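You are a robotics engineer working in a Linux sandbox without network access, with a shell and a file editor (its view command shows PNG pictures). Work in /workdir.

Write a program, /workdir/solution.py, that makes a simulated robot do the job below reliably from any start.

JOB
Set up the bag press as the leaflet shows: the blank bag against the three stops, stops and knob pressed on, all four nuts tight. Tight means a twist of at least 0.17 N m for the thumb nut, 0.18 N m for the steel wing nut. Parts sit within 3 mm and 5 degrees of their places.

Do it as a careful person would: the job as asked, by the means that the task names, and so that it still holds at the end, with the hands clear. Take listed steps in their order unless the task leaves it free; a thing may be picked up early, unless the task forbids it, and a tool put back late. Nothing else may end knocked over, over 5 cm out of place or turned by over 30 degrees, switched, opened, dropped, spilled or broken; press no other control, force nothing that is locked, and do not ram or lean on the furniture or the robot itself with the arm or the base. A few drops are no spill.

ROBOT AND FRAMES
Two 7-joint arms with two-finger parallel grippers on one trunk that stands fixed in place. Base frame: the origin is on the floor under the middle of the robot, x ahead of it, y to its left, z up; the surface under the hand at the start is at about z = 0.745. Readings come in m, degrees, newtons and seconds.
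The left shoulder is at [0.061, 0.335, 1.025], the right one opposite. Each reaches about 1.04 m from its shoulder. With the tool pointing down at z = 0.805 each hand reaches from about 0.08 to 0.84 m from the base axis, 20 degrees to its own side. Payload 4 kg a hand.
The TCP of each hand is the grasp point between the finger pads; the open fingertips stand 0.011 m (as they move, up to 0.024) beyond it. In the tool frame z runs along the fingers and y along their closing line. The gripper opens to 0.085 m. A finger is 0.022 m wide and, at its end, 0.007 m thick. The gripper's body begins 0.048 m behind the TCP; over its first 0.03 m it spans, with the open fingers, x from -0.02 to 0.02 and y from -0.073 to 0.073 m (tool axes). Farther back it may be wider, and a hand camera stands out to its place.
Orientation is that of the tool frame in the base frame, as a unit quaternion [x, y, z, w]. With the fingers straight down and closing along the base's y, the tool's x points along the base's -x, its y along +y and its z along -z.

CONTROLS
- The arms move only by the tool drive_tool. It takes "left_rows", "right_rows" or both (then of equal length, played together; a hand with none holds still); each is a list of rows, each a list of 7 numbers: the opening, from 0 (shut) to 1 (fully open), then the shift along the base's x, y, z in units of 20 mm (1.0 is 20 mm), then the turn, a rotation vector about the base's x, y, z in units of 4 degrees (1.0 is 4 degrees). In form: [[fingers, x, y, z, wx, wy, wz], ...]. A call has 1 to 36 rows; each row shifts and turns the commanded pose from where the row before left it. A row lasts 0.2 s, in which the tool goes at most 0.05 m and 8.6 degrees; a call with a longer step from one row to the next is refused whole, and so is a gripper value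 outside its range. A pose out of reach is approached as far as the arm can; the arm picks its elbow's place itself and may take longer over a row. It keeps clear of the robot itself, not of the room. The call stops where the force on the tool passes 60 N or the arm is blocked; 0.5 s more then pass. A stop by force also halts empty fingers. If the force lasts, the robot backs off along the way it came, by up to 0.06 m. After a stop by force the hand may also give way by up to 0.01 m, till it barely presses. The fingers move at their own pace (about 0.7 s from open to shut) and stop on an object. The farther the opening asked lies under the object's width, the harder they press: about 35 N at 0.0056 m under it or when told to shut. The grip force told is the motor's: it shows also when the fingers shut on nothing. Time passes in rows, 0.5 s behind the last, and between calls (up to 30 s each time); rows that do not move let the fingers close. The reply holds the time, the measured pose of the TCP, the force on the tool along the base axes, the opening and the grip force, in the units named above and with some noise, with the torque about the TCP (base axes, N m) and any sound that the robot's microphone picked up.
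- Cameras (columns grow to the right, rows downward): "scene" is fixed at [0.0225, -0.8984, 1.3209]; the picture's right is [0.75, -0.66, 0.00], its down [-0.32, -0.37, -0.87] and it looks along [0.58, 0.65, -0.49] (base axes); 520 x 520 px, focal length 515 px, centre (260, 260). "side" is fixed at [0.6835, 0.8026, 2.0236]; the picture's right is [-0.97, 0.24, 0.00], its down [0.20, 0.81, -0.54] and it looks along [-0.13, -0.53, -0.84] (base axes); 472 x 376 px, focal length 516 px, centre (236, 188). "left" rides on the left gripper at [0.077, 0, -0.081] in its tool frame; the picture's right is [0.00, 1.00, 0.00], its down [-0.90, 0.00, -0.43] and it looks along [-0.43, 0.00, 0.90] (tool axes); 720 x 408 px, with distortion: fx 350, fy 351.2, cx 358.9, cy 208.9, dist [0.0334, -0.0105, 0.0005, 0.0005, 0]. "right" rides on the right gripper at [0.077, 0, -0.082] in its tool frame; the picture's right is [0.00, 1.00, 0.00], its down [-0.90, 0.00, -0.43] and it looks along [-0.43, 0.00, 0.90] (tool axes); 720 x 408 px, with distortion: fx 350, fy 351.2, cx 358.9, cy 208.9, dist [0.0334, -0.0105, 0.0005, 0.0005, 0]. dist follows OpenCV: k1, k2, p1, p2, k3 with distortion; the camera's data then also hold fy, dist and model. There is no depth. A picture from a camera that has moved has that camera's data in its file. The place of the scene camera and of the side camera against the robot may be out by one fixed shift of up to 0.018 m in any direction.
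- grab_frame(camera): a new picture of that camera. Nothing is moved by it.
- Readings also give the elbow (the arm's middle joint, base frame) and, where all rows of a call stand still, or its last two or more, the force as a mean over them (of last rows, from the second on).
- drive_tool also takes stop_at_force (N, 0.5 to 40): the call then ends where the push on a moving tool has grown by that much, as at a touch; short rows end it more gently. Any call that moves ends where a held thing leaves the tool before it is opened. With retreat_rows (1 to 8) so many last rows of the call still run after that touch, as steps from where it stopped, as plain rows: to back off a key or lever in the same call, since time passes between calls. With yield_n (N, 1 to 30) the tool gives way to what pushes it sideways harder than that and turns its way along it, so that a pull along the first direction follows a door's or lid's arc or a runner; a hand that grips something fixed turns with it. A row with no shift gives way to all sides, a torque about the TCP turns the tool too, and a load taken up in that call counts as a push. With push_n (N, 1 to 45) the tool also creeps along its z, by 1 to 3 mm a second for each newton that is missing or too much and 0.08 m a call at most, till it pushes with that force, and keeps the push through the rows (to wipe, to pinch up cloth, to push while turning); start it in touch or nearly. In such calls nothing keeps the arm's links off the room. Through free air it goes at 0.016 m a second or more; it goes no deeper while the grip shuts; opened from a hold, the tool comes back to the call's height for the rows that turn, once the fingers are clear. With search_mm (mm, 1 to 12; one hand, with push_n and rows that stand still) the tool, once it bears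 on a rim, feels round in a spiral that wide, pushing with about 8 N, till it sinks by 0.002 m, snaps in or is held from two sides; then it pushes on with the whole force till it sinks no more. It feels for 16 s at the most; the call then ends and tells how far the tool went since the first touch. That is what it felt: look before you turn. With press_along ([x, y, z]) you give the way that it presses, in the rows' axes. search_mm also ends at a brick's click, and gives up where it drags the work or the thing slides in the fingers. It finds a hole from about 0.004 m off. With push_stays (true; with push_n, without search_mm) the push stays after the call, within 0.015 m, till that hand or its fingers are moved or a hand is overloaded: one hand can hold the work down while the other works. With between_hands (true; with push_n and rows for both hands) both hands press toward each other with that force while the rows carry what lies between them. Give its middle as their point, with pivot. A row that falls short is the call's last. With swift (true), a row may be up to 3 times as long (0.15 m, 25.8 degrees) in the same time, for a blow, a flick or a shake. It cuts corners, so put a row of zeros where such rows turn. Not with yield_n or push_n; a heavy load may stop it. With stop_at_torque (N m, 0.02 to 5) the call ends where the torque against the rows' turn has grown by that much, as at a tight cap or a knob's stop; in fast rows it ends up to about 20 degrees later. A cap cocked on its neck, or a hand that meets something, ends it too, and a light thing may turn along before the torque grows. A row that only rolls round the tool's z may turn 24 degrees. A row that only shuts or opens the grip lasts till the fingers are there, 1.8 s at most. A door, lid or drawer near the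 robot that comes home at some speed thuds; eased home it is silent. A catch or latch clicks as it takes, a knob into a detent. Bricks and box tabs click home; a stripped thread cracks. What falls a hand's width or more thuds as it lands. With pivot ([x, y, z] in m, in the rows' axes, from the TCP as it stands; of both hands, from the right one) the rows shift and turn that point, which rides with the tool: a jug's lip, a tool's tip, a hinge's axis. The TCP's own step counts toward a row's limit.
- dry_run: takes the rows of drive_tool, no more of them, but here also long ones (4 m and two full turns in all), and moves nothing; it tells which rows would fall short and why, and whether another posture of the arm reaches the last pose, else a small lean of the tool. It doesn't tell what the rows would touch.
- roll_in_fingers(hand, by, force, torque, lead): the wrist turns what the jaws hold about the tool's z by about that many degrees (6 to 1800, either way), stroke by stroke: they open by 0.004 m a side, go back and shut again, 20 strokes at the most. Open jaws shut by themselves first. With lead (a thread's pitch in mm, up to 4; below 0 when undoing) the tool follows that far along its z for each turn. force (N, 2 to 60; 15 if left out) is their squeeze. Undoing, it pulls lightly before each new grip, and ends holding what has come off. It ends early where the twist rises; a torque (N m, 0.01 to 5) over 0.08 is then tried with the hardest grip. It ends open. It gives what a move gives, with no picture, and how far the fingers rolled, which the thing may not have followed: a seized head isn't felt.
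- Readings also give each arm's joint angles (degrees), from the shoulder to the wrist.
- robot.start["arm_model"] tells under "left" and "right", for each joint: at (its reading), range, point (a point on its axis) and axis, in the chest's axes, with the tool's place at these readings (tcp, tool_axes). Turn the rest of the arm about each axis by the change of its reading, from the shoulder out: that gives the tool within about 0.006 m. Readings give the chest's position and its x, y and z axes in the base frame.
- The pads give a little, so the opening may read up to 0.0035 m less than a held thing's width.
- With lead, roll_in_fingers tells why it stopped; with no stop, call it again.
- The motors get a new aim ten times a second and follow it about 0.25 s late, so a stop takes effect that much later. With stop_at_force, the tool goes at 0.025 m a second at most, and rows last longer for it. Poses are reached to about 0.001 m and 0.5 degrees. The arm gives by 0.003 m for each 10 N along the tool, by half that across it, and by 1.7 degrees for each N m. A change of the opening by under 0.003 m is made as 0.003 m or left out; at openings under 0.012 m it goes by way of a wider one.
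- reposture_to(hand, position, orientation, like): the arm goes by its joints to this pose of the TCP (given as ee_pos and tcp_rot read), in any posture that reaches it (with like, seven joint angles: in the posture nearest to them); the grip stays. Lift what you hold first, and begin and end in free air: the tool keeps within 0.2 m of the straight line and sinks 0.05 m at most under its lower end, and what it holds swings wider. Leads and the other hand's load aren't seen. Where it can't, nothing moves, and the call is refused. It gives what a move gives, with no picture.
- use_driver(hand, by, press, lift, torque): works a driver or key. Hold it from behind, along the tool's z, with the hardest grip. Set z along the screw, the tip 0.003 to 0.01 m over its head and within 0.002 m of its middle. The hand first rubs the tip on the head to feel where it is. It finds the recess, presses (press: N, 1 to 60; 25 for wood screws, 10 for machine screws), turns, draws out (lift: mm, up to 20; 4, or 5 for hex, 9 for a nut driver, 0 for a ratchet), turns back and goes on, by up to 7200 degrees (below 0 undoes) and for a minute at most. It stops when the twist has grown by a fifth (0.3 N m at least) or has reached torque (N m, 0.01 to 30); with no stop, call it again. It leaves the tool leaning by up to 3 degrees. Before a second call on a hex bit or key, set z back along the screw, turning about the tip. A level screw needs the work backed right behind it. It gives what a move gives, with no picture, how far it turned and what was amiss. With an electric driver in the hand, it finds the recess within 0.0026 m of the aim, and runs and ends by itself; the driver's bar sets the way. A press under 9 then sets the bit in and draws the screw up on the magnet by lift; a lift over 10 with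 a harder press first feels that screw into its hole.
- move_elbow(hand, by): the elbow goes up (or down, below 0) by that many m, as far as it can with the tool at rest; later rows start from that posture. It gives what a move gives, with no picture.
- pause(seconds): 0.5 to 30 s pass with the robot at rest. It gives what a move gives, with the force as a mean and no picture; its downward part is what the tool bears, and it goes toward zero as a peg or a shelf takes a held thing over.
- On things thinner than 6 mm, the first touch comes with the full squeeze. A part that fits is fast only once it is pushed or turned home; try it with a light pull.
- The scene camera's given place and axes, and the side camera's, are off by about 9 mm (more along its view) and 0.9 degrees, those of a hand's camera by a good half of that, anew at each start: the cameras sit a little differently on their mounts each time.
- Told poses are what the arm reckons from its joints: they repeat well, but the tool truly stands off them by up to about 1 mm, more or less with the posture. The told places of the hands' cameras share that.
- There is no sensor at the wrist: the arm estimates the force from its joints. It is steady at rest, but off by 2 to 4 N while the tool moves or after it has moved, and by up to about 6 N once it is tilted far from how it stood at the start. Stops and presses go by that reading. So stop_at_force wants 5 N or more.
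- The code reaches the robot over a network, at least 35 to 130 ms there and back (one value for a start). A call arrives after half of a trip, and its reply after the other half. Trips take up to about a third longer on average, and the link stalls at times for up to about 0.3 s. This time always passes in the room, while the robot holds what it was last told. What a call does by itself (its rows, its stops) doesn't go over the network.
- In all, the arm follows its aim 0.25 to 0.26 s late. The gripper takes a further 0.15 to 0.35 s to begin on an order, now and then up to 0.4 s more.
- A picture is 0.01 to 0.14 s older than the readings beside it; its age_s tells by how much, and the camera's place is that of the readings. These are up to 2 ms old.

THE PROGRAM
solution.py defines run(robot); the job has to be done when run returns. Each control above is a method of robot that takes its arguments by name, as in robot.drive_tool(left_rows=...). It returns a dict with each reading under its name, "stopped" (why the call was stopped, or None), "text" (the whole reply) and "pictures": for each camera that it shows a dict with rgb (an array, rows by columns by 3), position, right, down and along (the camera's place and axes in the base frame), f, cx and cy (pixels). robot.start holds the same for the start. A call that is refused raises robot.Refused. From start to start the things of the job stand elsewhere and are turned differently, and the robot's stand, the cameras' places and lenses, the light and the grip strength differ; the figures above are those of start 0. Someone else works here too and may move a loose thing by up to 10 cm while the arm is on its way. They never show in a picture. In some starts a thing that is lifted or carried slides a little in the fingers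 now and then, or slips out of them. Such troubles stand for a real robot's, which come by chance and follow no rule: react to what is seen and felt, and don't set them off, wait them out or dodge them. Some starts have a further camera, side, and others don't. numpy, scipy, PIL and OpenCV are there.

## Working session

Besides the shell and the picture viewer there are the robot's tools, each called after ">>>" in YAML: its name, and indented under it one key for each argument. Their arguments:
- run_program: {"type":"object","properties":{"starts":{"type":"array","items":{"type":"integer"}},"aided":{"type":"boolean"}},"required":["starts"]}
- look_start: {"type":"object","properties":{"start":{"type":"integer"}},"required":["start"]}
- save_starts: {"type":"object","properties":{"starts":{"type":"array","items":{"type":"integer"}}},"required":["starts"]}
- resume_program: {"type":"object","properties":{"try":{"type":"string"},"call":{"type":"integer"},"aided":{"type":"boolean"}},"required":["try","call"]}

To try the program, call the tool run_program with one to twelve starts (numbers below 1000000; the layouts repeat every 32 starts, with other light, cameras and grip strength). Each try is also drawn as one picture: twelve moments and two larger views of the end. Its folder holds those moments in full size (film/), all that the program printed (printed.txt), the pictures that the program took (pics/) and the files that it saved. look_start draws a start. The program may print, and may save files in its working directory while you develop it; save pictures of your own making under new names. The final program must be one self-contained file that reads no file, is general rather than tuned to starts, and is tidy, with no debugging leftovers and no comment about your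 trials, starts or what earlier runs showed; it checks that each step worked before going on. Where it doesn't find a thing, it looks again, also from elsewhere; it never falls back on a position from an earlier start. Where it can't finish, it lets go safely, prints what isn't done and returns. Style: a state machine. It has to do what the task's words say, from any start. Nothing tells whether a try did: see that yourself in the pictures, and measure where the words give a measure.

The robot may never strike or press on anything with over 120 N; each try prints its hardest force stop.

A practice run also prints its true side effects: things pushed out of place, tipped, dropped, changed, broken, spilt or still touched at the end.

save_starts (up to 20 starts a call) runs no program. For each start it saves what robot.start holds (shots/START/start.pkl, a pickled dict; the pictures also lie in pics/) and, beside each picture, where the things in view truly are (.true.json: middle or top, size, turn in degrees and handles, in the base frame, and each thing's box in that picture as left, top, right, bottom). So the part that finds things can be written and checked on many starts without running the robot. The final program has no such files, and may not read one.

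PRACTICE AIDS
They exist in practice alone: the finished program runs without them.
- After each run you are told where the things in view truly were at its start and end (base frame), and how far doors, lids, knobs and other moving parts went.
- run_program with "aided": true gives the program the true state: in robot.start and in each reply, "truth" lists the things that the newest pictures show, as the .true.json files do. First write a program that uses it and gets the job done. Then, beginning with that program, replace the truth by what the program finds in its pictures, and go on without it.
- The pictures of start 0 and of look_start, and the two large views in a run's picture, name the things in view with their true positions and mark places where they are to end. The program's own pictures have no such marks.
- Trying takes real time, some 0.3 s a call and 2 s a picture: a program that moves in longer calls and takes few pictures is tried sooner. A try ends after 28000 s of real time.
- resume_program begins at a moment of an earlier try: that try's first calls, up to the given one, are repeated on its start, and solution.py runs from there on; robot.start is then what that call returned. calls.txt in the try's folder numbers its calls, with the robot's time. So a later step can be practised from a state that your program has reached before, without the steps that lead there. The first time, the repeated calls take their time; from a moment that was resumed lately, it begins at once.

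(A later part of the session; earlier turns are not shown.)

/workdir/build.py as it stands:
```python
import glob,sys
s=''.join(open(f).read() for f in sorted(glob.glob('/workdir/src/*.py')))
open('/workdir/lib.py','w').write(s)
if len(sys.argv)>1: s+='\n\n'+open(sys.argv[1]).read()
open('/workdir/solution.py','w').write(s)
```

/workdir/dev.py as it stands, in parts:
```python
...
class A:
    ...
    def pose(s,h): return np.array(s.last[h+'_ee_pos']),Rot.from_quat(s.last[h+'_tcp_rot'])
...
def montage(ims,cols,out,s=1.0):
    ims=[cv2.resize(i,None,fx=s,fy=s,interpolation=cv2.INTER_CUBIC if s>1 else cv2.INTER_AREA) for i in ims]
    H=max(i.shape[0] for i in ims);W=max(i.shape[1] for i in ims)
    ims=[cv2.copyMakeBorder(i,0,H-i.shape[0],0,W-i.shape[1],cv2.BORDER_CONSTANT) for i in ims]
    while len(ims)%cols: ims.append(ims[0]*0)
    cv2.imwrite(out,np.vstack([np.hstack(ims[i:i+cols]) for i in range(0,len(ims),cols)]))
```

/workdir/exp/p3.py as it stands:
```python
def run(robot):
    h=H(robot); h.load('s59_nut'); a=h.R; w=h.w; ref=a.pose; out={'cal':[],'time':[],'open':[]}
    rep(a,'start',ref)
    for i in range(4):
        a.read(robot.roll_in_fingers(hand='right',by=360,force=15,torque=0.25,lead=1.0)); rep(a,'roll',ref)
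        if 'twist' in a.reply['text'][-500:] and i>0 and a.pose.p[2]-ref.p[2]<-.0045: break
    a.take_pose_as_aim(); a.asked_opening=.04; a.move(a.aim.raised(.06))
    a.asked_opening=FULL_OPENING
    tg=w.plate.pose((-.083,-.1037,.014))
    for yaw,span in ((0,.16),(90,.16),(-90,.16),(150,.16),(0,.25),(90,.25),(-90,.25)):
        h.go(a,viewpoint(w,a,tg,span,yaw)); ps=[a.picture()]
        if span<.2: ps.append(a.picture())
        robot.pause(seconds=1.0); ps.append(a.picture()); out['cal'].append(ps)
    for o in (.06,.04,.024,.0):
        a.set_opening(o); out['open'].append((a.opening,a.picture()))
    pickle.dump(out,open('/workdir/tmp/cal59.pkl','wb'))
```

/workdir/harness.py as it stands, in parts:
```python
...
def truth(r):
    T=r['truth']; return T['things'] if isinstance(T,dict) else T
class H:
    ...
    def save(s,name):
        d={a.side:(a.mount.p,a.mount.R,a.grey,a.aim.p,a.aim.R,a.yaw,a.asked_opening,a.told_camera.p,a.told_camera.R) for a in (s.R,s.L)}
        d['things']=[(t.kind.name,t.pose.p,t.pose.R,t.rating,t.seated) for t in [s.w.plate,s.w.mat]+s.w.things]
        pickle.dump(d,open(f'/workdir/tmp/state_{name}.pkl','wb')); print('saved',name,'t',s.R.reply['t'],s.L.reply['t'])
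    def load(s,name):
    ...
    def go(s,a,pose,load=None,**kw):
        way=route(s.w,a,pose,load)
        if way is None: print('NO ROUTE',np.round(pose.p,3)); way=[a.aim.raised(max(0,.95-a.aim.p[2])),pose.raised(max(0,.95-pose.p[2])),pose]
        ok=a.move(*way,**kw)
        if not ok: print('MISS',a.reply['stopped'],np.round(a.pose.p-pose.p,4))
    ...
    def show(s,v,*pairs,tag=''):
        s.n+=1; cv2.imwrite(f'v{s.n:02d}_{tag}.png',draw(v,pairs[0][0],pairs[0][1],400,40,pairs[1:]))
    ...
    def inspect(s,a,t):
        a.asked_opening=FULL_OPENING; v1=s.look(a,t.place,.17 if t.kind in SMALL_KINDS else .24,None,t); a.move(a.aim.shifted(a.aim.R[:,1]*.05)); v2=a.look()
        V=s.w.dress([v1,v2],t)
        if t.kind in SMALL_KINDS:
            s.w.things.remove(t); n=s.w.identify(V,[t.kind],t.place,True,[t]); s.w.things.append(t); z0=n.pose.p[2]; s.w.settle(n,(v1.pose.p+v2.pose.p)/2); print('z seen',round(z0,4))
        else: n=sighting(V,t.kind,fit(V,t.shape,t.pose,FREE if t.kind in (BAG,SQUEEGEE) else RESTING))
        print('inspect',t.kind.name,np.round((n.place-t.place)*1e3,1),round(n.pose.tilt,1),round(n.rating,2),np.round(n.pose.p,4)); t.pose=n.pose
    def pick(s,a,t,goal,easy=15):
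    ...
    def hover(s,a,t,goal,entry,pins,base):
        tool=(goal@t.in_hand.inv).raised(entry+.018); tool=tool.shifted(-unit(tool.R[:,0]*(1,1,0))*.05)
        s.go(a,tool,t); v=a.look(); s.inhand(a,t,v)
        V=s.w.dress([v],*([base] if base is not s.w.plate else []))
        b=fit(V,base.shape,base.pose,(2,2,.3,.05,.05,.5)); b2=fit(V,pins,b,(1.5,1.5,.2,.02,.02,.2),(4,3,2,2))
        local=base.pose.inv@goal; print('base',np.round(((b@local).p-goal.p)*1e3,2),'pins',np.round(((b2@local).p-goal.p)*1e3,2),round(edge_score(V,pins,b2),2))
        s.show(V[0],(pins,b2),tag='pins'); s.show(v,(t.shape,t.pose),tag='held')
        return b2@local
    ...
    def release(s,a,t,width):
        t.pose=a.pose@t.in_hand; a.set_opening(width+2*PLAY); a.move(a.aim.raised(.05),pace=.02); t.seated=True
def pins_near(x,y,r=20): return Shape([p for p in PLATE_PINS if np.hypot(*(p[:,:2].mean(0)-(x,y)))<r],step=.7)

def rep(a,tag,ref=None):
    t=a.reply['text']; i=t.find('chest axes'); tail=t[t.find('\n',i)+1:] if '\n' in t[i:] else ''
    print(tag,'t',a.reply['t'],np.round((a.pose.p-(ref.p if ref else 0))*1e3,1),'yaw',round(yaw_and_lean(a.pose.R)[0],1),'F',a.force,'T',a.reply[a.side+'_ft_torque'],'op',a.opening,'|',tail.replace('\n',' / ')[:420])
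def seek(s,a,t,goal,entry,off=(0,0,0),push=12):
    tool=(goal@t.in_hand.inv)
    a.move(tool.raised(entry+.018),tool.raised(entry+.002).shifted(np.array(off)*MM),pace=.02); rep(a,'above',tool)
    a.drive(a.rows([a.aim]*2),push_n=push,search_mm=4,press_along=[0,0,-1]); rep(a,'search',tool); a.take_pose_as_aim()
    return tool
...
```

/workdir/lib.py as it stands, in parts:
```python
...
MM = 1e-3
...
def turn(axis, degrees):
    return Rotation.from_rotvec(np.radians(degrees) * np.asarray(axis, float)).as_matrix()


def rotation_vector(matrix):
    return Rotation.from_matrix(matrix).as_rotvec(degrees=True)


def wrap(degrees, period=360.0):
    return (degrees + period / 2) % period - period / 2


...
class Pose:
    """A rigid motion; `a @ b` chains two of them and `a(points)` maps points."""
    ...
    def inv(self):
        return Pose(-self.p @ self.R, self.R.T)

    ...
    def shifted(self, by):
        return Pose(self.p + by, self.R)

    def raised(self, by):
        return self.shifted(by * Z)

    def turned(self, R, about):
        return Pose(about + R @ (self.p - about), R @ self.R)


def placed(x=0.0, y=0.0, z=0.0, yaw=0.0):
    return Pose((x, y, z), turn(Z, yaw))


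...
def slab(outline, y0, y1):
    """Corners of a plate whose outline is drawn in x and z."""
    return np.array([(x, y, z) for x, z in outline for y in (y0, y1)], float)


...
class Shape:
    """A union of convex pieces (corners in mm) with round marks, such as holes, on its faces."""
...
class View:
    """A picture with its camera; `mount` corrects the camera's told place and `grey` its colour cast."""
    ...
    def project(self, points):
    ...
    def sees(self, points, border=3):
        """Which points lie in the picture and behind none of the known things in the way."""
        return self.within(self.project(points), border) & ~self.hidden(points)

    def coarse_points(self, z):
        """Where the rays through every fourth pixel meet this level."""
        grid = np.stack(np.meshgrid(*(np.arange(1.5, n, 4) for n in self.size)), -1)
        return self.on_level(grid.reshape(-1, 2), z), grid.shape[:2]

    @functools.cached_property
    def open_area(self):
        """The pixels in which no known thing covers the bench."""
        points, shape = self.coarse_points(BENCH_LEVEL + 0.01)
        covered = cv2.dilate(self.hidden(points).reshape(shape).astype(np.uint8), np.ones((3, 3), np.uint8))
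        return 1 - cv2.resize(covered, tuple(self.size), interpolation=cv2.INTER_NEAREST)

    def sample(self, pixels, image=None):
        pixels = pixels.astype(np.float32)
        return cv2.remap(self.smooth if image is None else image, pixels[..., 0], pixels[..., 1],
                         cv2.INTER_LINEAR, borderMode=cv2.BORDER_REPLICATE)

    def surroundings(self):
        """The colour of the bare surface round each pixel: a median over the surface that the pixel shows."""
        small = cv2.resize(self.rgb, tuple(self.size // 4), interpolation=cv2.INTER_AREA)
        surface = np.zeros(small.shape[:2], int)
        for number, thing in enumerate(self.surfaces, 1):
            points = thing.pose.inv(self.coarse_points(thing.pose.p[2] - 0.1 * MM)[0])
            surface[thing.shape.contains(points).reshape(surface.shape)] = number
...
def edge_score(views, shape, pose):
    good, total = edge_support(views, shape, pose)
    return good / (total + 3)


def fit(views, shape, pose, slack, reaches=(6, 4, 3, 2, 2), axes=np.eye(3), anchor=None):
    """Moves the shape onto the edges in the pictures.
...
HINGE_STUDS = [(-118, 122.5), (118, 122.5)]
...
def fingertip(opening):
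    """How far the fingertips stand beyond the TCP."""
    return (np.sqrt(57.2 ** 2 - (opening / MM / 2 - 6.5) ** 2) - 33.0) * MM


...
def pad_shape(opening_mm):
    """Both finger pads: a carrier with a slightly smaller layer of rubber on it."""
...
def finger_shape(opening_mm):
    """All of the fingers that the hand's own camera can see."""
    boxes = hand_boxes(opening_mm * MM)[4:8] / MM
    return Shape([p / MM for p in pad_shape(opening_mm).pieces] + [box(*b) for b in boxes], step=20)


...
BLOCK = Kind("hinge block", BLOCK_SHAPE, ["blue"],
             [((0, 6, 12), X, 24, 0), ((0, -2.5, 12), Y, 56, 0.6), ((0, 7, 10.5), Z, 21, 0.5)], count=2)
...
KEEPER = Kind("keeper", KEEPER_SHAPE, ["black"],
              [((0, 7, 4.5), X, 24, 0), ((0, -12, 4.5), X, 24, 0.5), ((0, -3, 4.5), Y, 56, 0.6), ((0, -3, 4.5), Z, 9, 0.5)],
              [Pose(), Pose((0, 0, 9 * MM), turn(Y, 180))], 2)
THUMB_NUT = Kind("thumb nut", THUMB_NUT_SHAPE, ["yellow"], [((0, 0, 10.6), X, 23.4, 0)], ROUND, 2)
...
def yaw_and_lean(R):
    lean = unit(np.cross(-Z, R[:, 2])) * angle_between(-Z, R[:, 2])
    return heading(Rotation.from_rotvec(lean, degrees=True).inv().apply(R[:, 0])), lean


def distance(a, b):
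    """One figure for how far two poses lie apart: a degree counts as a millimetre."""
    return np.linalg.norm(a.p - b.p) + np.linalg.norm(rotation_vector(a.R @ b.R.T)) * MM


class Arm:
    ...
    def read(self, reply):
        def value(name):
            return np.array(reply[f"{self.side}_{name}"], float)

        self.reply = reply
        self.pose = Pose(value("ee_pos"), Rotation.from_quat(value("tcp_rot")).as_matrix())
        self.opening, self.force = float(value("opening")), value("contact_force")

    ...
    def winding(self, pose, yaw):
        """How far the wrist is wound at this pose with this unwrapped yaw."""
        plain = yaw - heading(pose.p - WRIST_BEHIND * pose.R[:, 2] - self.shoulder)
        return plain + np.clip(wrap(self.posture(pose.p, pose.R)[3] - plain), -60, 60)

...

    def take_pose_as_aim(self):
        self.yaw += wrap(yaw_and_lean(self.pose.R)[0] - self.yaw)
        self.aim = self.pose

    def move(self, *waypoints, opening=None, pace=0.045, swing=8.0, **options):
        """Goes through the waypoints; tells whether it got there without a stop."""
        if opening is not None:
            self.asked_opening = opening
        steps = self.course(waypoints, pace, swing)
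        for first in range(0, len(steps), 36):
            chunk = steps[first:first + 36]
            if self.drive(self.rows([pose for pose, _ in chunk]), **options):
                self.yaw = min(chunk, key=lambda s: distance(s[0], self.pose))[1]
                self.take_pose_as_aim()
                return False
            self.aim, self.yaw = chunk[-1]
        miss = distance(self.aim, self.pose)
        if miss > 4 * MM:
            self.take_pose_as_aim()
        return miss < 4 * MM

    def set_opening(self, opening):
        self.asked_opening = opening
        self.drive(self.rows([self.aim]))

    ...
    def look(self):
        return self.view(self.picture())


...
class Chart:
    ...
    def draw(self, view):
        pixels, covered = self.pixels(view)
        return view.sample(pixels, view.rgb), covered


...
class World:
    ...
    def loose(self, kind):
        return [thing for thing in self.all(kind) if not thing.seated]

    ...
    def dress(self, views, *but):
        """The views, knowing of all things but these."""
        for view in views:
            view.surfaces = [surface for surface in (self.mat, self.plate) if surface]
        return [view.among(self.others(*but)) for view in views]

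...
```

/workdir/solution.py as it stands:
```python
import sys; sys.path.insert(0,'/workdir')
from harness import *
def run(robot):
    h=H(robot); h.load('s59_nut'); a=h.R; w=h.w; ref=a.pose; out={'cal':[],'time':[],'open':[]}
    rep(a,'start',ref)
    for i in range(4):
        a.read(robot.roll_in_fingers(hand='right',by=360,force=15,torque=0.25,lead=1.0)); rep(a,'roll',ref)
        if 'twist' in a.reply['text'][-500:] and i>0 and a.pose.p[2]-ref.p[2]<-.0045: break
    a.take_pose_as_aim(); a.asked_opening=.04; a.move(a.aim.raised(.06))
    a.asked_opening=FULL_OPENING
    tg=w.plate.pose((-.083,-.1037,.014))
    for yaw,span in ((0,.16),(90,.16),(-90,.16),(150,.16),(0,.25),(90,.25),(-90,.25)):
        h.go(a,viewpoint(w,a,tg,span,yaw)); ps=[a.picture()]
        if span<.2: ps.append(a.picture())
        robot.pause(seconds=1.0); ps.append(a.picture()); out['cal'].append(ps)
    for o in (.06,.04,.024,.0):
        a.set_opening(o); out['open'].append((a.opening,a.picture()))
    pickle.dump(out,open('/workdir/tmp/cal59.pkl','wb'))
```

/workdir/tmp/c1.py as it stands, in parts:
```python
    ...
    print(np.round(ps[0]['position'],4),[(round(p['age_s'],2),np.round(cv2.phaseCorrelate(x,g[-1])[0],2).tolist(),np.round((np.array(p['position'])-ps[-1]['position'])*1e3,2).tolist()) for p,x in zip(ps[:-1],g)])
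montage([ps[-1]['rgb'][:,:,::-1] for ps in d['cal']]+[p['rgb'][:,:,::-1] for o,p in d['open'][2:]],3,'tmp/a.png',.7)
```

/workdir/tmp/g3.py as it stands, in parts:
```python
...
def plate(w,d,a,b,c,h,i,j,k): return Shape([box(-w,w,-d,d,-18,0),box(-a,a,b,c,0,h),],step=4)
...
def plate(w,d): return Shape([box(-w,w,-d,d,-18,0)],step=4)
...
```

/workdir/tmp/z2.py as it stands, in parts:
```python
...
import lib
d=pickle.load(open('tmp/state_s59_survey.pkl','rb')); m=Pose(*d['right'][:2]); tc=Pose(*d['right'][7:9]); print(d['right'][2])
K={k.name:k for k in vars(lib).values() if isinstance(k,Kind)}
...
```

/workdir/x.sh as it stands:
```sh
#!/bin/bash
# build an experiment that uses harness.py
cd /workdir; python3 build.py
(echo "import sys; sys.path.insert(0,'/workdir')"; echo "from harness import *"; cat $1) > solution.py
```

View /workdir/runs/015_start59/film.png

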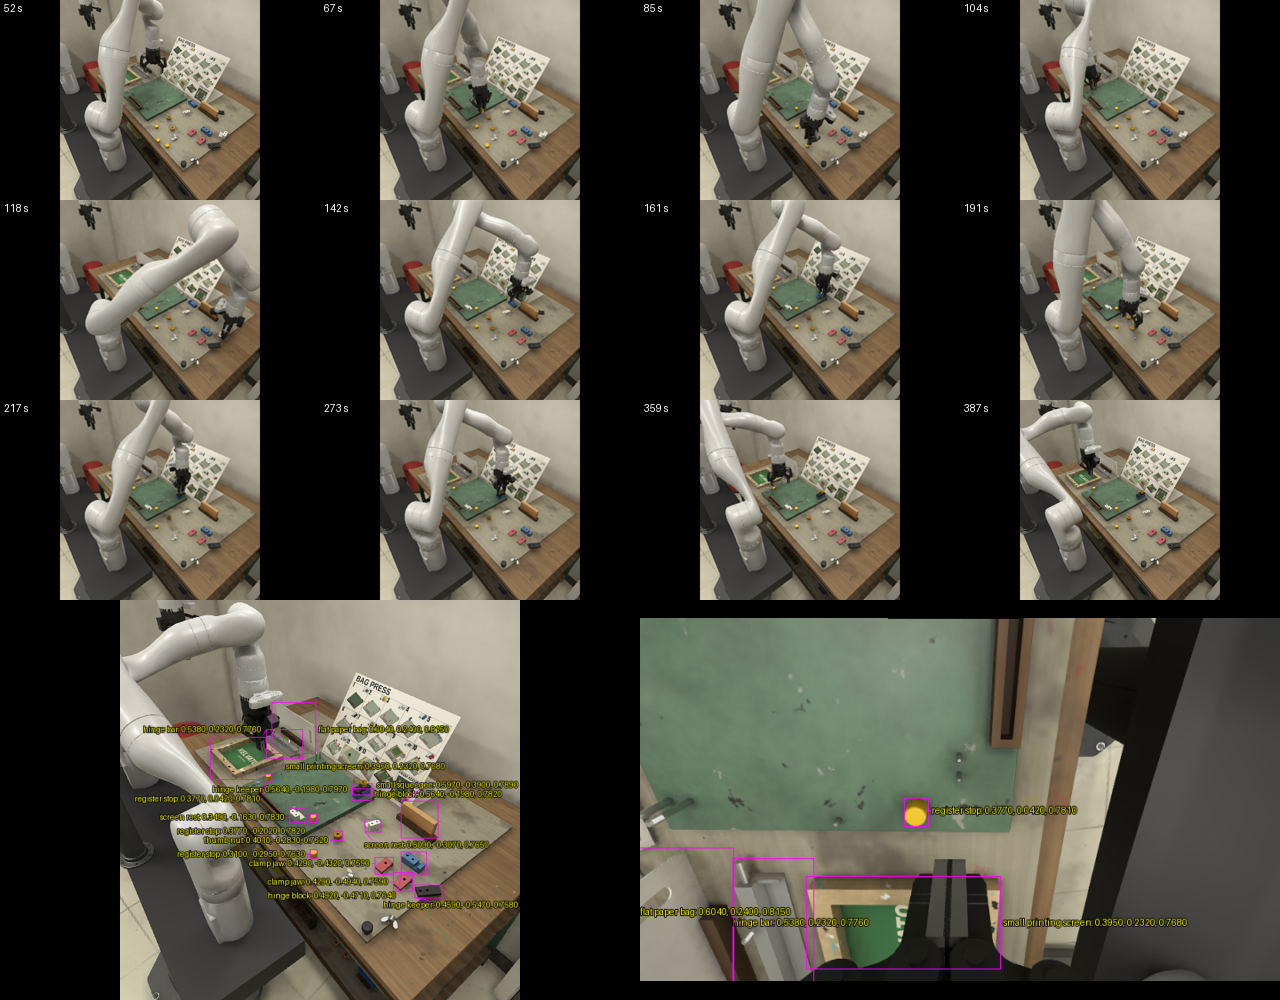

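```bash
cd /workdir && cat > tmp/c2.py <<'E'
from harness import *
from dev import load,montage
import glob
d=pickle.load(open('tmp/state_s59_survey.pkl','rb')); m=Pose(*d['right'][:2]); tc=Pose(*d['right'][7:9])
print('mount',np.round(m.p*1e3,2),np.round(rotation_vector(m.R),2))
fs=sorted(glob.glob('runs/012_start59/pics/0[23][0-5]_right.png'))+['runs/012_start59/pics/027_right.png']+sorted(glob.glob('runs/014_start59/pics/*right.png'))+[f'runs/015_start59/pics/{n}_right.png' for n in (155,160,172,176,180,185)]
P=placed(.445,-.08,.772,-90)
for f in fs:
    v=View(load(f),m); v.hand=v.told@tc.inv; v.blockers=[(finger_shape(85),v.hand,.0006),(finger_shape(24),v.hand,.01)]
    out=[]
    for x,y in [(-83,-103.7),(-135,1.3),(83,-103.7),(118,122.5),(-118,122.5)]:
        sh=pins_near(x,y); c=P((x*MM,y*MM,.01))
        if not v.sees(c[None],30)[0] or np.linalg.norm(c-v.pose.p)>.33: continue
        best=max((fit([v],sh,P.shifted(np.array([a,b,0])*MM),(3,3,.01,.01,.01,.01),(4,3,2,2)) for a in (0,2) for b in (-1,1)),key=lambda p:edge_score([v],sh,p))
        s=edge_score([v],sh,best)
        if s>.42: e=best.p-P.p; out.append(f'({x},{y}) px{np.round(v.project(c)).astype(int)} e{np.round(e[:2]*1e3,1)} tool{np.round((e@v.hand.R)[:2]*1e3,1)} {s:.2f}')
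    if out: print(f[5:8],f[-13:-10],np.round(v.hand.p,3),round(yaw_and_lean(v.hand.R)[0]),' | '.join(out))
# pads at several openings
c=pickle.load(open('tmp/cal59.pkl','rb')); ims=[]
for o,p in [(.0852,c['cal'][-1][-1])]+c['open'][:3]:
    v=View(p,m); hand=v.told@tc.inv; sh=pad_shape(round(o/MM,1)); f=fit([v],sh,hand,(3,3,3,.01,.01,.01),(4,3,2,2))
    print(o,np.round(hand.inv(f.p)*1e3,2),round(edge_score([v],sh,f),2)); ims.append(draw(v,sh,hand,800))
montage(ims,2,'tmp/a.png')
E
./py tmp/c2.py
```

```text
mount [ 2.54 -5.48  7.26] [-0.44  0.27 -0.36]
012 035 [ 0.457 -0.071  0.938] 45 (-83,-103.7) px[166 204] e[2.1 0.6] tool[1.9 1.1] 0.85 | (118,122.5) px[598 183] e[1.7 0.6] tool[1.6 0.8] 0.62
014 037 [ 0.457 -0.071  0.938] 45 (-83,-103.7) px[166 204] e[2.4 0.5] tool[2.1 1.3] 0.85 | (118,122.5) px[598 184] e[1.8 0.7] tool[1.8 0.8] 0.60
014 068 [ 0.379 -0.005  0.826] 90 (-83,-103.7) px[248 225] e[2.  1.3] tool[1.2 2. ] 0.81 | (-135,1.3) px[591  81] e[0.9 0.6] tool[0.6 0.9] 0.72
014 087 [ 0.295 -0.163  0.832] 0 (83,-103.7) px[350 138] e[1.5 0.5] tool[ 1.5 -0.5] 0.71
014 104 [ 0.528 -0.199  0.86 ] 0 (118,122.5) px[349 122] e[1.8 0.4] tool[ 1.8 -0.4] 0.51
015 172 [ 0.367 -0.008  0.855] 150 (-83,-103.7) px[345 167] e[0.7 0.8] tool[-0.3  1. ] 0.55
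015 176 [0.351 0.004 0.94 ] 0 (-83,-103.7) px[356 178] e[1.6 0.5] tool[ 1.6 -0.5] 0.70
015 180 [0.346 0.01  0.941] 90 (-83,-103.7) px[348 173] e[1.  1.2] tool[1.2 1. ] 0.75 | (-135,1.3) px[515  95] e[0.7 0.8] tool[0.8 0.7] 0.71
015 185 [ 0.346 -0.001  0.94 ] -90 (-83,-103.7) px[360 169] e[ 1.4 -0.3] tool[ 0.3 -1.3] 0.59 | (-135,1.3) px[221 234] e[ 1.  -0.8] tool[ 0.8 -1. ] 0.65
0.0852 [-0.13 -0.05  0.25] 0.65
0.0602 [-0.01 -0.08 -0.14] 0.66
0.04 [ 0.45 -0.03 -0.5 ] 0.72
0.024 [ 1.01 -0.02 -1.1 ] 0.74
```

View /workdir/tmp/a.png

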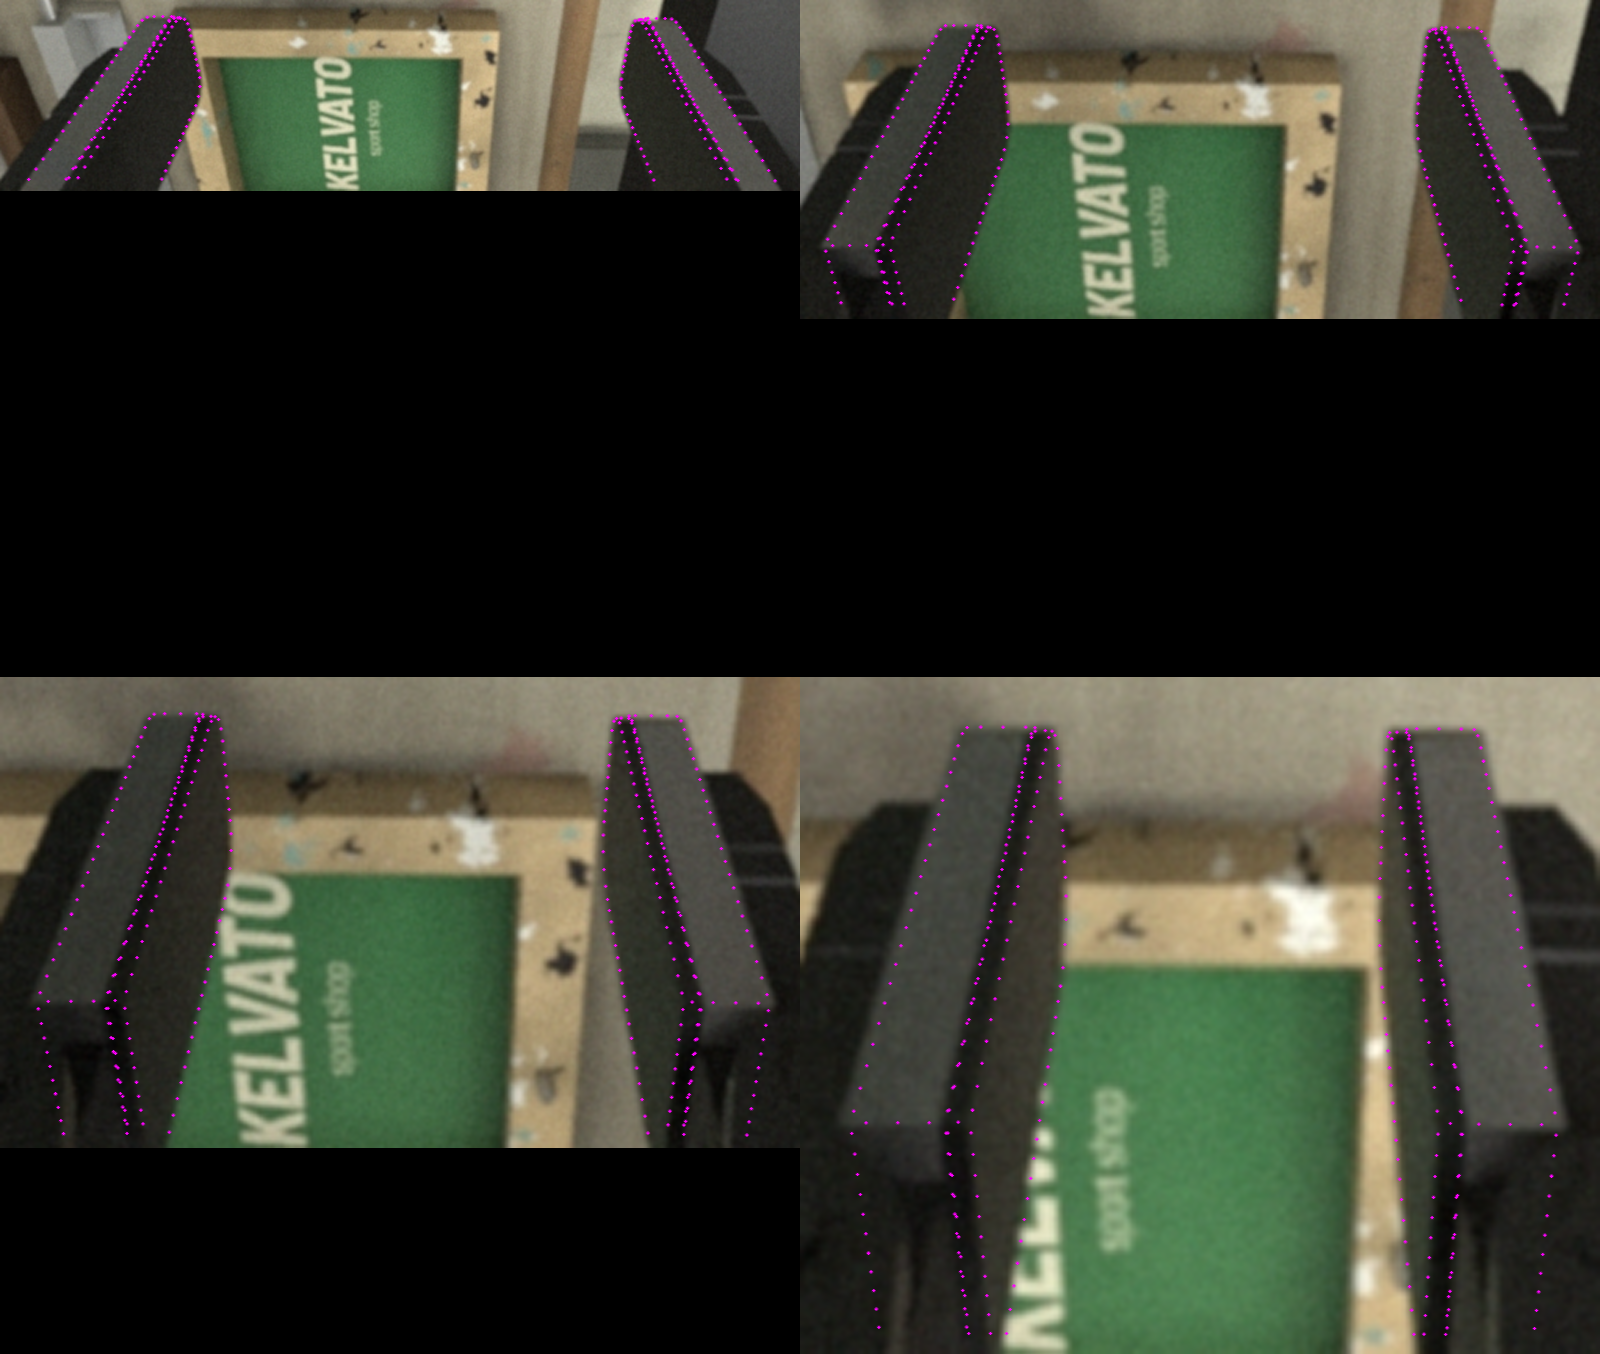

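```bash
cd /workdir && cat > tmp/c3.py <<'E'
from harness import *
from dev import load,montage
from scipy.optimize import minimize
d=pickle.load(open('tmp/state_s59_survey.pkl','rb')); m=Pose(*d['right'][:2]); tc=Pose(*d['right'][7:9])
c=pickle.load(open('tmp/cal59.pkl','rb'))
data=[(.0852,c['cal'][-1][-1]),(.0852,c['cal'][-2][-1])]+c['open'][:3]
def pad(o,inner=0,mid=1.2,outer=6,w=11,wr=10.7,dt=0,dtr=0,r=4.75,L=37):
    g,tip=o/2,fingertip(o*MM)/MM; pieces=[]
    for width,a,b,t in ((w,mid,outer,tip+dt),(wr,inner,mid,tip+dt+dtr)):
        e=[(width-r+r*np.cos(x),t-r+r*np.sin(x)) for x in np.linspace(0,np.pi/2,5)]+[(width,t-L+(w-width))]
        pieces+=[slab(e+[(-x,z) for x,z in e],s*(g+a),s*(g+b)) for s in (1,-1)]
    return Shape(pieces)
V=[]
for o,p in data:
    v=View(p,m); hand=v.told@tc.inv; v.pose=hand.inv@v.pose; V.append((o/MM,v))
def resid(th,x,sh=None):
    sh=sh or [pad(o,**th) for o,v in V]; s=0
    for S,(o,v) in zip(sh,V):
        s+=edge_score([v],S,Pose(np.array(x)*MM))
    return s/len(V)
th=dict(inner=0,mid=1.2,outer=6,w=11,wr=10.7,dt=0,dtr=0,r=4.75,L=37); x=np.zeros(3)
def bestx(sh,x):
    r=minimize(lambda x:-resid(None,x,sh),x,method='Nelder-Mead',options=dict(initial_simplex=x+np.array([[0,0,0],[.3,0,-.4],[0,.1,0],[.15,0,.1]]),xatol=.02,fatol=1e-4)); return r.x,-r.fun
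for it in range(4):
    for k in ('all','inner','mid','outer','w','wr','dtr','r','L'):
        if k=='w': continue
        best=None
        for dlt in (-.3,-.12,0,.12,.3):
            t=dict(th)
            for kk in (('inner','mid','outer') if k=='all' else (k,)): t[kk]=round(t[kk]+dlt,2)
            sh=[pad(o,**t) for o,v in V]
            xx,s=bestx(sh,x) if k in('all','outer') else (x,resid(None,x,sh))
            if best is None or s>best[0]: best=(s,t,xx)
        s,th,x=best
    print(round(s,3),th,np.round(x,2))
for o,v in V:
    f=fit([v],pad(o,**th),Pose(x*MM),(3,3,3,.01,.01,.01),(3,2,2)); print(o,np.round(f.p*1e3,2))
E
time ./py tmp/c3.py
```

```text
0.752 {'inner': 0.0, 'mid': 1.32, 'outer': 6.42, 'w': 11, 'wr': 10.82, 'dt': 0, 'dtr': 0.12, 'r': 4.63, 'L': 37.12} [-0.35 -0.07  0.11]
0.794 {'inner': 0.0, 'mid': 1.44, 'outer': 6.54, 'w': 11, 'wr': 10.94, 'dt': 0, 'dtr': 0.12, 'r': 4.75, 'L': 37.12} [-0.57 -0.08  0.28]
0.815 {'inner': 0.12, 'mid': 1.56, 'outer': 6.66, 'w': 11, 'wr': 10.94, 'dt': 0, 'dtr': 0.12, 'r': 4.63, 'L': 37.12} [-0.81 -0.08  0.53]
0.816 {'inner': 0.12, 'mid': 1.56, 'outer': 6.66, 'w': 11, 'wr': 10.94, 'dt': 0, 'dtr': 0.12, 'r': 4.63, 'L': 37.12} [-0.83 -0.08  0.54]
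85.2 [-0.84 -0.09  0.46]
85.2 [-0.84 -0.08  0.48]
60.199999999999996 [-0.87 -0.1   0.57]
40.0 [-0.67 -0.07  0.49]
24.0 [-0.63 -0.08  0.53]
real	0m32.233s
user	0m31.861s
sys	0m0.160s
```

```bash
cd /workdir && python3 - <<'E'
s=open('src/b_shapes.py').read()
a=s.index('@functools.cache\ndef pad_shape'); b=s.index('@functools.cache\ndef finger_shape')
s=s[:a]+'''@functools.cache
def pad_shape(opening_mm):
    """Both finger pads: a carrier with a layer of rubber on it."""
    g, tip = opening_mm / 2, fingertip(opening_mm * MM) / MM
    edge = [(6.35 + 4.65 * np.cos(a), tip - 4.65 + 4.65 * np.sin(a)) for a in np.linspace(0, np.pi / 2, 5)] + [(11, tip - 37.1)]
    edge += [(-x, z) for x, z in edge]
    return Shape([slab(edge, side * (g + inner), side * (g + outer))
                  for side in (1, -1) for inner, outer in ((0.1, 1.45), (1.65, 6.65))])


'''+s[b:]
open('src/b_shapes.py','w').write(s)
s=open('src/c_arm.py').read()
s=s.replace('''    def take_pose_as_aim(self):
        self.yaw += wrap(yaw_and_lean(self.pose.R)[0] - self.yaw)
        self.aim = self.pose
''','''    def take_pose_as_aim(self):
        """After a call that ended elsewhere than planned: the last joint tells which way the wrist is wound."""
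        self.aim, self.yaw = self.pose, yaw_and_lean(self.pose.R)[0]
        self.yaw += 360 * round((self.reply[f"{self.side}_joint angles"][6] - self.winding(self.pose, self.yaw)) / 360)
''')
s=s.replace('''                self.yaw = min(chunk, key=lambda s: distance(s[0], self.pose))[1]
''','')
open('src/c_arm.py','w').write(s)
s=open('harness.py').read()
s+='''
def tell(h,a,name='thumb nut',cam='scene'):
    r=h.robot.grab_frame(camera=cam); print('   truth',[(t['centre'],t.get('yaw'),t.get('tilt')) for t in truth(r) if name in t['name']])
'''
open('harness.py','w').write(s)
import pickle,numpy as np,sys
sys.path.insert(0,'.')
from lib import Pose
import os
for n in ('s59_survey','s59_nut'):
    d=pickle.load(open(f'tmp/state_{n}.pkl','rb')); v=list(d['right']); tc=Pose(v[7],v[8]); m=Pose(v[0],v[1])
    m=tc.inv@(tc@m).shifted(np.array([.84,.08,-.5])*1e-3); v[0],v[1]=m.p,m.R; d['right']=tuple(v); pickle.dump(d,open(f'tmp/state_{n}.pkl','wb'))
E
cat > exp/p4.py <<'E'
def run(robot):
    h=H(robot); h.load('s59_nut'); a=h.R; w=h.w
    a.set_opening(.04); a.move(a.aim.raised(.06))
    x,y=HINGE_STUDS[0]
    for kind,z,entry in ((BLOCK,0,40),(KEEPER,21,19),(THUMB_NUT,30,10)):
        t=max(w.loose(kind),key=lambda t:t.rating); h.inspect(a,t)
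        tr=h.pick(a,t,w.plate.pose@placed(x*MM,y*MM,z*MM))
        goal=h.hover(a,t,tr.goal,entry*MM,pins_near(x,y),w.plate)
        tool=h.seek(a,t,goal,entry*MM)
        if kind is not THUMB_NUT: h.release(a,t,tr.width)
    t.pose=a.pose@t.in_hand; t.seated=True; h.save('s59_nut2'); tell(h,a); ref=a.pose
    for i in range(14):
        a.read(robot.roll_in_fingers(hand='right',by=140,force=15,torque=0.25,lead=1.0)); rep(a,'roll',ref); tell(h,a)
E
./x.sh exp/p4.py; cat > tmp/t.py <<'E'
from harness import *
d=pickle.load(open('tmp/state_s59_nut.pkl','rb')); m=Pose(*d['right'][:2]); tc=Pose(*d['right'][7:9])
c=pickle.load(open('tmp/cal59.pkl','rb'))
for o,p in [(.0852,c['cal'][-1][-1])]+c['open'][:3]:
    v=View(p,m); hand=v.told@tc.inv; sh=pad_shape(round(o/MM,1)); f=fit([v],sh,hand,(3,3,3,.01,.01,.01),(4,3,2,2))
    print(o,np.round(hand.inv(f.p)*1e3,2),round(edge_score([v],sh,f),2))
E
./py tmp/t.py
```

```text
0.0852 [0.04 0.01 0.01] 0.78
0.0602 [-0.01 -0.    0.11] 0.79
0.04 [ 0.2   0.01 -0.03] 0.82
0.024 [ 0.3   0.01 -0.03] 0.81
```

>>> resume_program:
  try: "014_start59"
  call: 111
  aided: true

```text
start 59: the program ran to its end; ended at 575 s after 71 calls; force stops 0; side effects: none; picture: runs/016_start59/film.png
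truly, at the start (base frame, m): screen rest middle [0.543, -0.533, 0.765], turned 19.0 degrees; screen rest middle [0.509, -0.307, 0.765], turned -13.0 degrees; hinge block middle [0.492, -0.471, 0.764], turned 5.0 degrees; hinge block middle [0.587, -0.28, 0.764], turned 175.0 degrees; hinge bar middle [0.538, 0.232, 0.776], turned -90.0 degrees; hinge keeper middle [0.459, -0.547, 0.758], turned 59.0 degrees; hinge keeper middle [0.66, -0.419, 0.758], turned -139.0 degrees; flat paper bag middle [0.604, 0.24, 0.815], turned -90.0 degrees; small printing screen middle [0.395, 0.232, 0.768], turned -90.0 degrees; clamp jaw middle [0.429, -0.432, 0.759], turned -90.0 degrees; clamp jaw middle [0.429, -0.494, 0.759], turned -90.0 degrees; small squeegee middle [0.597, -0.39, 0.789], turned -90.0 degrees; register stop middle [0.31, -0.295, 0.763], turned -90.0 degrees; register stop middle [0.264, -0.369, 0.763], turned -143.0 degrees; register stop middle [0.28, -0.418, 0.763], turned -175.0 degrees; thumb nut middle [0.401, -0.283, 0.762], turned 161.0 degrees
truly, at the end (base frame, m): screen rest middle [0.349, -0.163, 0.783], turned -90.0 degrees; screen rest middle [0.509, -0.307, 0.765], turned -13.0 degrees; hinge block middle [0.565, 0.039, 0.782], turned -91.0 degrees; hinge block middle [0.564, -0.198, 0.782], turned -90.0 degrees; hinge bar middle [0.538, 0.232, 0.776], turned -90.0 degrees; hinge keeper middle [0.565, 0.038, 0.797], turned -91.0 degrees; hinge keeper middle [0.564, -0.197, 0.797], turned -90.0 degrees; flat paper bag middle [0.604, 0.24, 0.815], turned -90.0 degrees; small printing screen middle [0.395, 0.232, 0.768], turned -90.0 degrees; clamp jaw middle [0.429, -0.432, 0.759], turned -90.0 degrees; clamp jaw middle [0.429, -0.494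, 0.759], turned -90.0 degrees; small squeegee middle [0.597, -0.39, 0.789], turned -90.0 degrees; register stop middle [0.31, -0.295, 0.763], turned -90.0 degrees; register stop middle [0.377, -0.202, 0.782], turned -56.0 degrees; register stop middle [0.377, 0.042, 0.781], turned -68.0 degrees; thumb nut middle [0.568, 0.038, 0.81], turned 116.0 degrees
] T [0.04, 0.13, -0.15] op 0.0355 | stops so far: 2, the hardest at 60 N / fingers rolled: 140.0 / strokes: 3
   truth [([0.568, 0.038, 0.815], -142.0, 0)]
roll t 394.1 [ 0.7  0.7 -1. ] yaw -110.2 F [-1.9  1.3  0.2] T [-0.13, -0.21, -0.07] op 0.0355 | stops so far: 2, the hardest at 60 N / fingers rolled: 140.0 / strokes: 2
   truth [([0.568, 0.038, 0.814], 77.0, 0)]
roll t 410.3 [ 0.6  0.6 -1.2] yaw -130.3 F [-1.2  1.3  1. ] T [-0.03, -0.2, -0.01] op 0.0365 | stops so far: 2, the hardest at 60 N / fingers rolled: 140.0 / strokes: 2
   truth [([0.568, 0.038, 0.814], -63.0, 0)]
roll t 434.0 [ 0.9  0.5 -0.8] yaw -90.5 F [ 0.2  0.9 -0.1] T [-0.09, -0.02, -0.05] op 0.0346 | stops so far: 2, the hardest at 60 N / fingers rolled: 140.0 / strokes: 3
   truth [([0.568, 0.038, 0.814], 156.0, 0)]
roll t 450.0 [ 0.4  0.  -1.6] yaw -110.5 F [-1.9  1.3  0.1] T [-0.16, -0.26, -0.13] op 0.0336 | stops so far: 2, the hardest at 60 N / fingers rolled: 140.0 / strokes: 2
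   truth [([0.568, 0.038, 0.813], 16.0, 0)]
roll t 466.2 [ 0.4  0.1 -2.1] yaw -130.5 F [-0.5  0.4  0.2] T [0.02, -0.05, -0.09] op 0.0355 | stops so far: 2, the hardest at 60 N / fingers rolled: 140.0 / strokes: 2
   truth [([0.568, 0.038, 0.813], -125.0, 0)]
roll t 491.2 [ 0.6  0.6 -2.5] yaw -30.5 F [-1.2  0.8 -0.6] T [-0.01, -0.19, -0.04] op 0.0355 | stops so far: 2, the hardest at 60 N / fingers rolled: 140.0 / strokes: 3
   truth [([0.568, 0.038, 0.812], 96.0, 0)]
roll t 508.2 [ 0.8  0.5 -2.8] yaw -50.6 F [-1.2  1.2 -0.9] T [-0.11, -0.13, -0.04] op 0.0355 | stops so far: 2, the hardest at 60 N / fingers rolled: 140.0 / strokes: 3
   truth [([0.568, 0.038, 0.812], -46.0, 0)]
roll t 525.2 [ 0.6  1.1 -2.5] yaw -70.9 F [-1.2  0.2 -0.4] T [0.1, -0.2, -0.17] op 0.0365 | stops so far: 2, the hardest at 60 N / fingers rolled: 140.0 / strokes: 3
   truth [([0.568, 0.038, 0.812], 176.0, 0)]
roll t 542.2 [ 0.7  2.3 -3. ] yaw -90.8 F [-0.5 -0.2  0.2] T [0.21, 0.02, -0.07] op 0.0336 | stops so far: 2, the hardest at 60 N / fingers rolled: 140.0 / strokes: 2
   truth [([0.568, 0.038, 0.811], 35.0, 0)]
roll t 558.6 [ 0.8  1.  -3.2] yaw -110.8 F [-1.1  0.6  0.3] T [0.03, -0.17, 0.0] op 0.0355 | stops so far: 2, the hardest at 60 N / fingers rolled: 140.0 / strokes: 2
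   truth [([0.568, 0.038, 0.811], -106.0, 0)]
roll t 574.7 [ 0.5  1.4 -3.4] yaw -130.7 F [-0.7  0.8 -1. ] T [0.06, 0.01, -0.1] op 0.0365 | stops so far: 2, the hardest at 60 N / fingers rolled: 140.0 / strokes: 2
   truth [([0.568, 0.038, 0.81], 116.0, 0)]
```

```bash
cd /workdir
head -n 24 runs/016_start59/printed.txt | cut -c1-150; tail -n 32 runs/016_start59/calls.txt | sed -n '1,7p;30,32p'
```

```text
z seen 0.7521
inspect hinge block [ 0.  -0.2  1.1] 0.0 1.0 [ 0.4931 -0.4688  0.754 ]
plan 0.3 w 0.024 pick [ 0.493 -0.463  0.782] [-0.  0.  0.] 95 place [ 0.  0. -0.]
gripped 0.024 40.4 [0.1 1.5 1.6]
in hand [-0.26  0.47  0.49] [ 0.1 -0.8 -0.1] 0.72
base [-0.22 -0.67 -0.  ] pins [-0.05  0.08  0.  ] 0.5
above t 236.8 [ 0.5  0.4 42.7] yaw -0.3 F [-1.1  0.9  0. ] T [-0.03, -0.06, -0.09] op 0.024 | stops so far: 2, the hardest at 60 N
search t 245.1 [-2.4  0.6 -1. ] yaw -0.0 F [-0.2  0.2  1.7] T [-0.05, -0.14, 0.12] op 0.024 | stops so far: 2, the hardest at 60 N / stopped in row 2 
z seen 0.7533
inspect keeper [1.5 0.4 1.6] 0.0 1.08 [ 0.4586 -0.5455  0.754 ]
plan 1.63 w 0.024 pick [ 0.454 -0.543  0.782] [ 3.  4. -0.] -31 place [ 0. -5.  0.]
gripped 0.024 40.2 [-1.1  1.3  0.5]
in hand [-2.08  0.18  1.47] [-0.   0.3 -0. ] 0.8
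base [-1.52  0.9  -0.01] pins [-1.66  0.47 -0.01] 0.5
above t 271.0 [ 0.2  1.1 21.1] yaw 180.0 F [-2.   1.4  0.2] T [0.03, -0.33, 0.04] op 0.024 | stops so far: 2, the hardest at 60 N
search t 290.0 [ 1.4 -0.4 -1.8] yaw 178.7 F [-0.2  4.   3.3] T [-0.11, -0.16, -0.03] op 0.024 | stops so far: 2, the hardest at 60 N
z seen 0.7527
inspect thumb nut [-0.9  1.1  0.6] 0.0 1.19 [ 0.4014 -0.2819  0.754 ]
plan 0.24 w 0.0234 pick [ 0.401 -0.282  0.784] [ 0.  0. -0.] -79 place [ 0.  0. -0.]
gripped 0.0224 39.8 [-1.2  0.5  1.6]
in hand [ 1.37 -1.08 -0.1 ] [-0.3 -1.1 -0. ] 0.79
base [-0.31  0.86 -0.02] pins [ 0.2   1.06 -0.02] 0.71
above t 314.9 [ 1.6  0.2 11.9] yaw 30.3 F [-0.7 -0.1  0.4] T [0.06, -0.19, -0.09] op 0.0224 | stops so far: 2, the hardest at 60 N
search t 328.8 [-1.8 -0.8  5.3] yaw 30.4 F [-2.5  2.2  1.9] T [-0.2, -0.5, 0.0] op 0.0221 | stops so far: 2, the hardest at 60 N / stopped in row 2 (r
151 313.5 s grab_frame
152 314.9 s drive_tool
153 328.8 s drive_tool
154 328.9 s grab_frame
155 337.1 s roll_in_fingers
156 337.1 s grab_frame
157 354.0 s roll_in_fingers
180 558.6 s grab_frame
181 574.7 s roll_in_fingers
182 574.8 s grab_frame
```

```bash
cd /workdir && cat > exp/p5.py <<'E'
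def run(robot):
    h=H(robot); h.load('s59_nut2'); a=h.R; w=h.w; a.take_pose_as_aim(); ref=a.pose; T=time.time()
    a.read(robot.roll_in_fingers(hand='right',by=720,force=15,torque=0.3,lead=1.0)); rep(a,'roll',ref); print('real',round(time.time()-T)); tell(h,a); a.take_pose_as_aim()
    a.asked_opening=.036; a.move(a.aim.turned(turn(Z,wrap(60-a.yaw)),a.aim.p)); a.set_opening(0); rep(a,'shut',ref)
    for i in range(6):
        a.move(a.aim.turned(turn(Z,-4),a.aim.p)); print('  tq',a.reply['right_ft_torque'],round(yaw_and_lean(a.pose.R)[0]-a.yaw,2))
    tell(h,a); a.set_opening(.04); print('  tq open',a.reply['right_ft_torque']); a.move(a.aim.raised(.06),opening=FULL_OPENING)
    # other nut: leaning strokes
    nut=[t for t in w.all(THUMB_NUT) if t.pose.p[1]<-.1][0]
    def see():
        v=h.look(a,nut.place,.16,0,nut); a.move(a.aim.shifted(a.aim.R[:,1]*.05)); V=w.dress([v,a.look()],nut)
        nut.pose=fit(V,nut.shape,nut.pose,(2,2,4,3,3,.01)); print('nut',np.round(nut.pose.p,4),round(nut.pose.tilt,1)); h.show(V[0],(nut.shape,nut.pose))
    see(); c=nut.pose.p.copy(); c[0]-=.001; c[2]=.772+.0355
    def tool(az,z):
        R=turn(Z,az)@turn(Y,-22)@DOWN
        return Pose(c+Z*(z+.0106)+R[:,2]*(.005-fingertip(.0234)),R)
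    a.asked_opening=.034; h.go(a,tool(50,.04)); a.move(tool(50,0),pace=.01); z=0; T=time.time()
    for i in range(24):
        a.set_opening(.020); z-=.00028
        ok=a.move(*[tool(50-10*k,z) for k in range(1,11)],swing=8.5,stop_at_torque=.25,yield_n=4) if i%2 else a.move(*[tool(50-10*k,z) for k in range(1,11)],swing=8.5,stop_at_torque=.25)
        if i<4 or not ok or i>17: rep(a,f'stroke{i} {ok}',tool(-50,z))
        if not ok and i>3: break
        a.set_opening(.034); a.move(*[tool(-50+20*k,z) for k in range(0,6)])
    print('real',round(time.time()-T))
    a.set_opening(.034); a.move(a.aim.raised(.06),opening=FULL_OPENING); see()
E
./x.sh exp/p5.py
```

```text
(no output)
```

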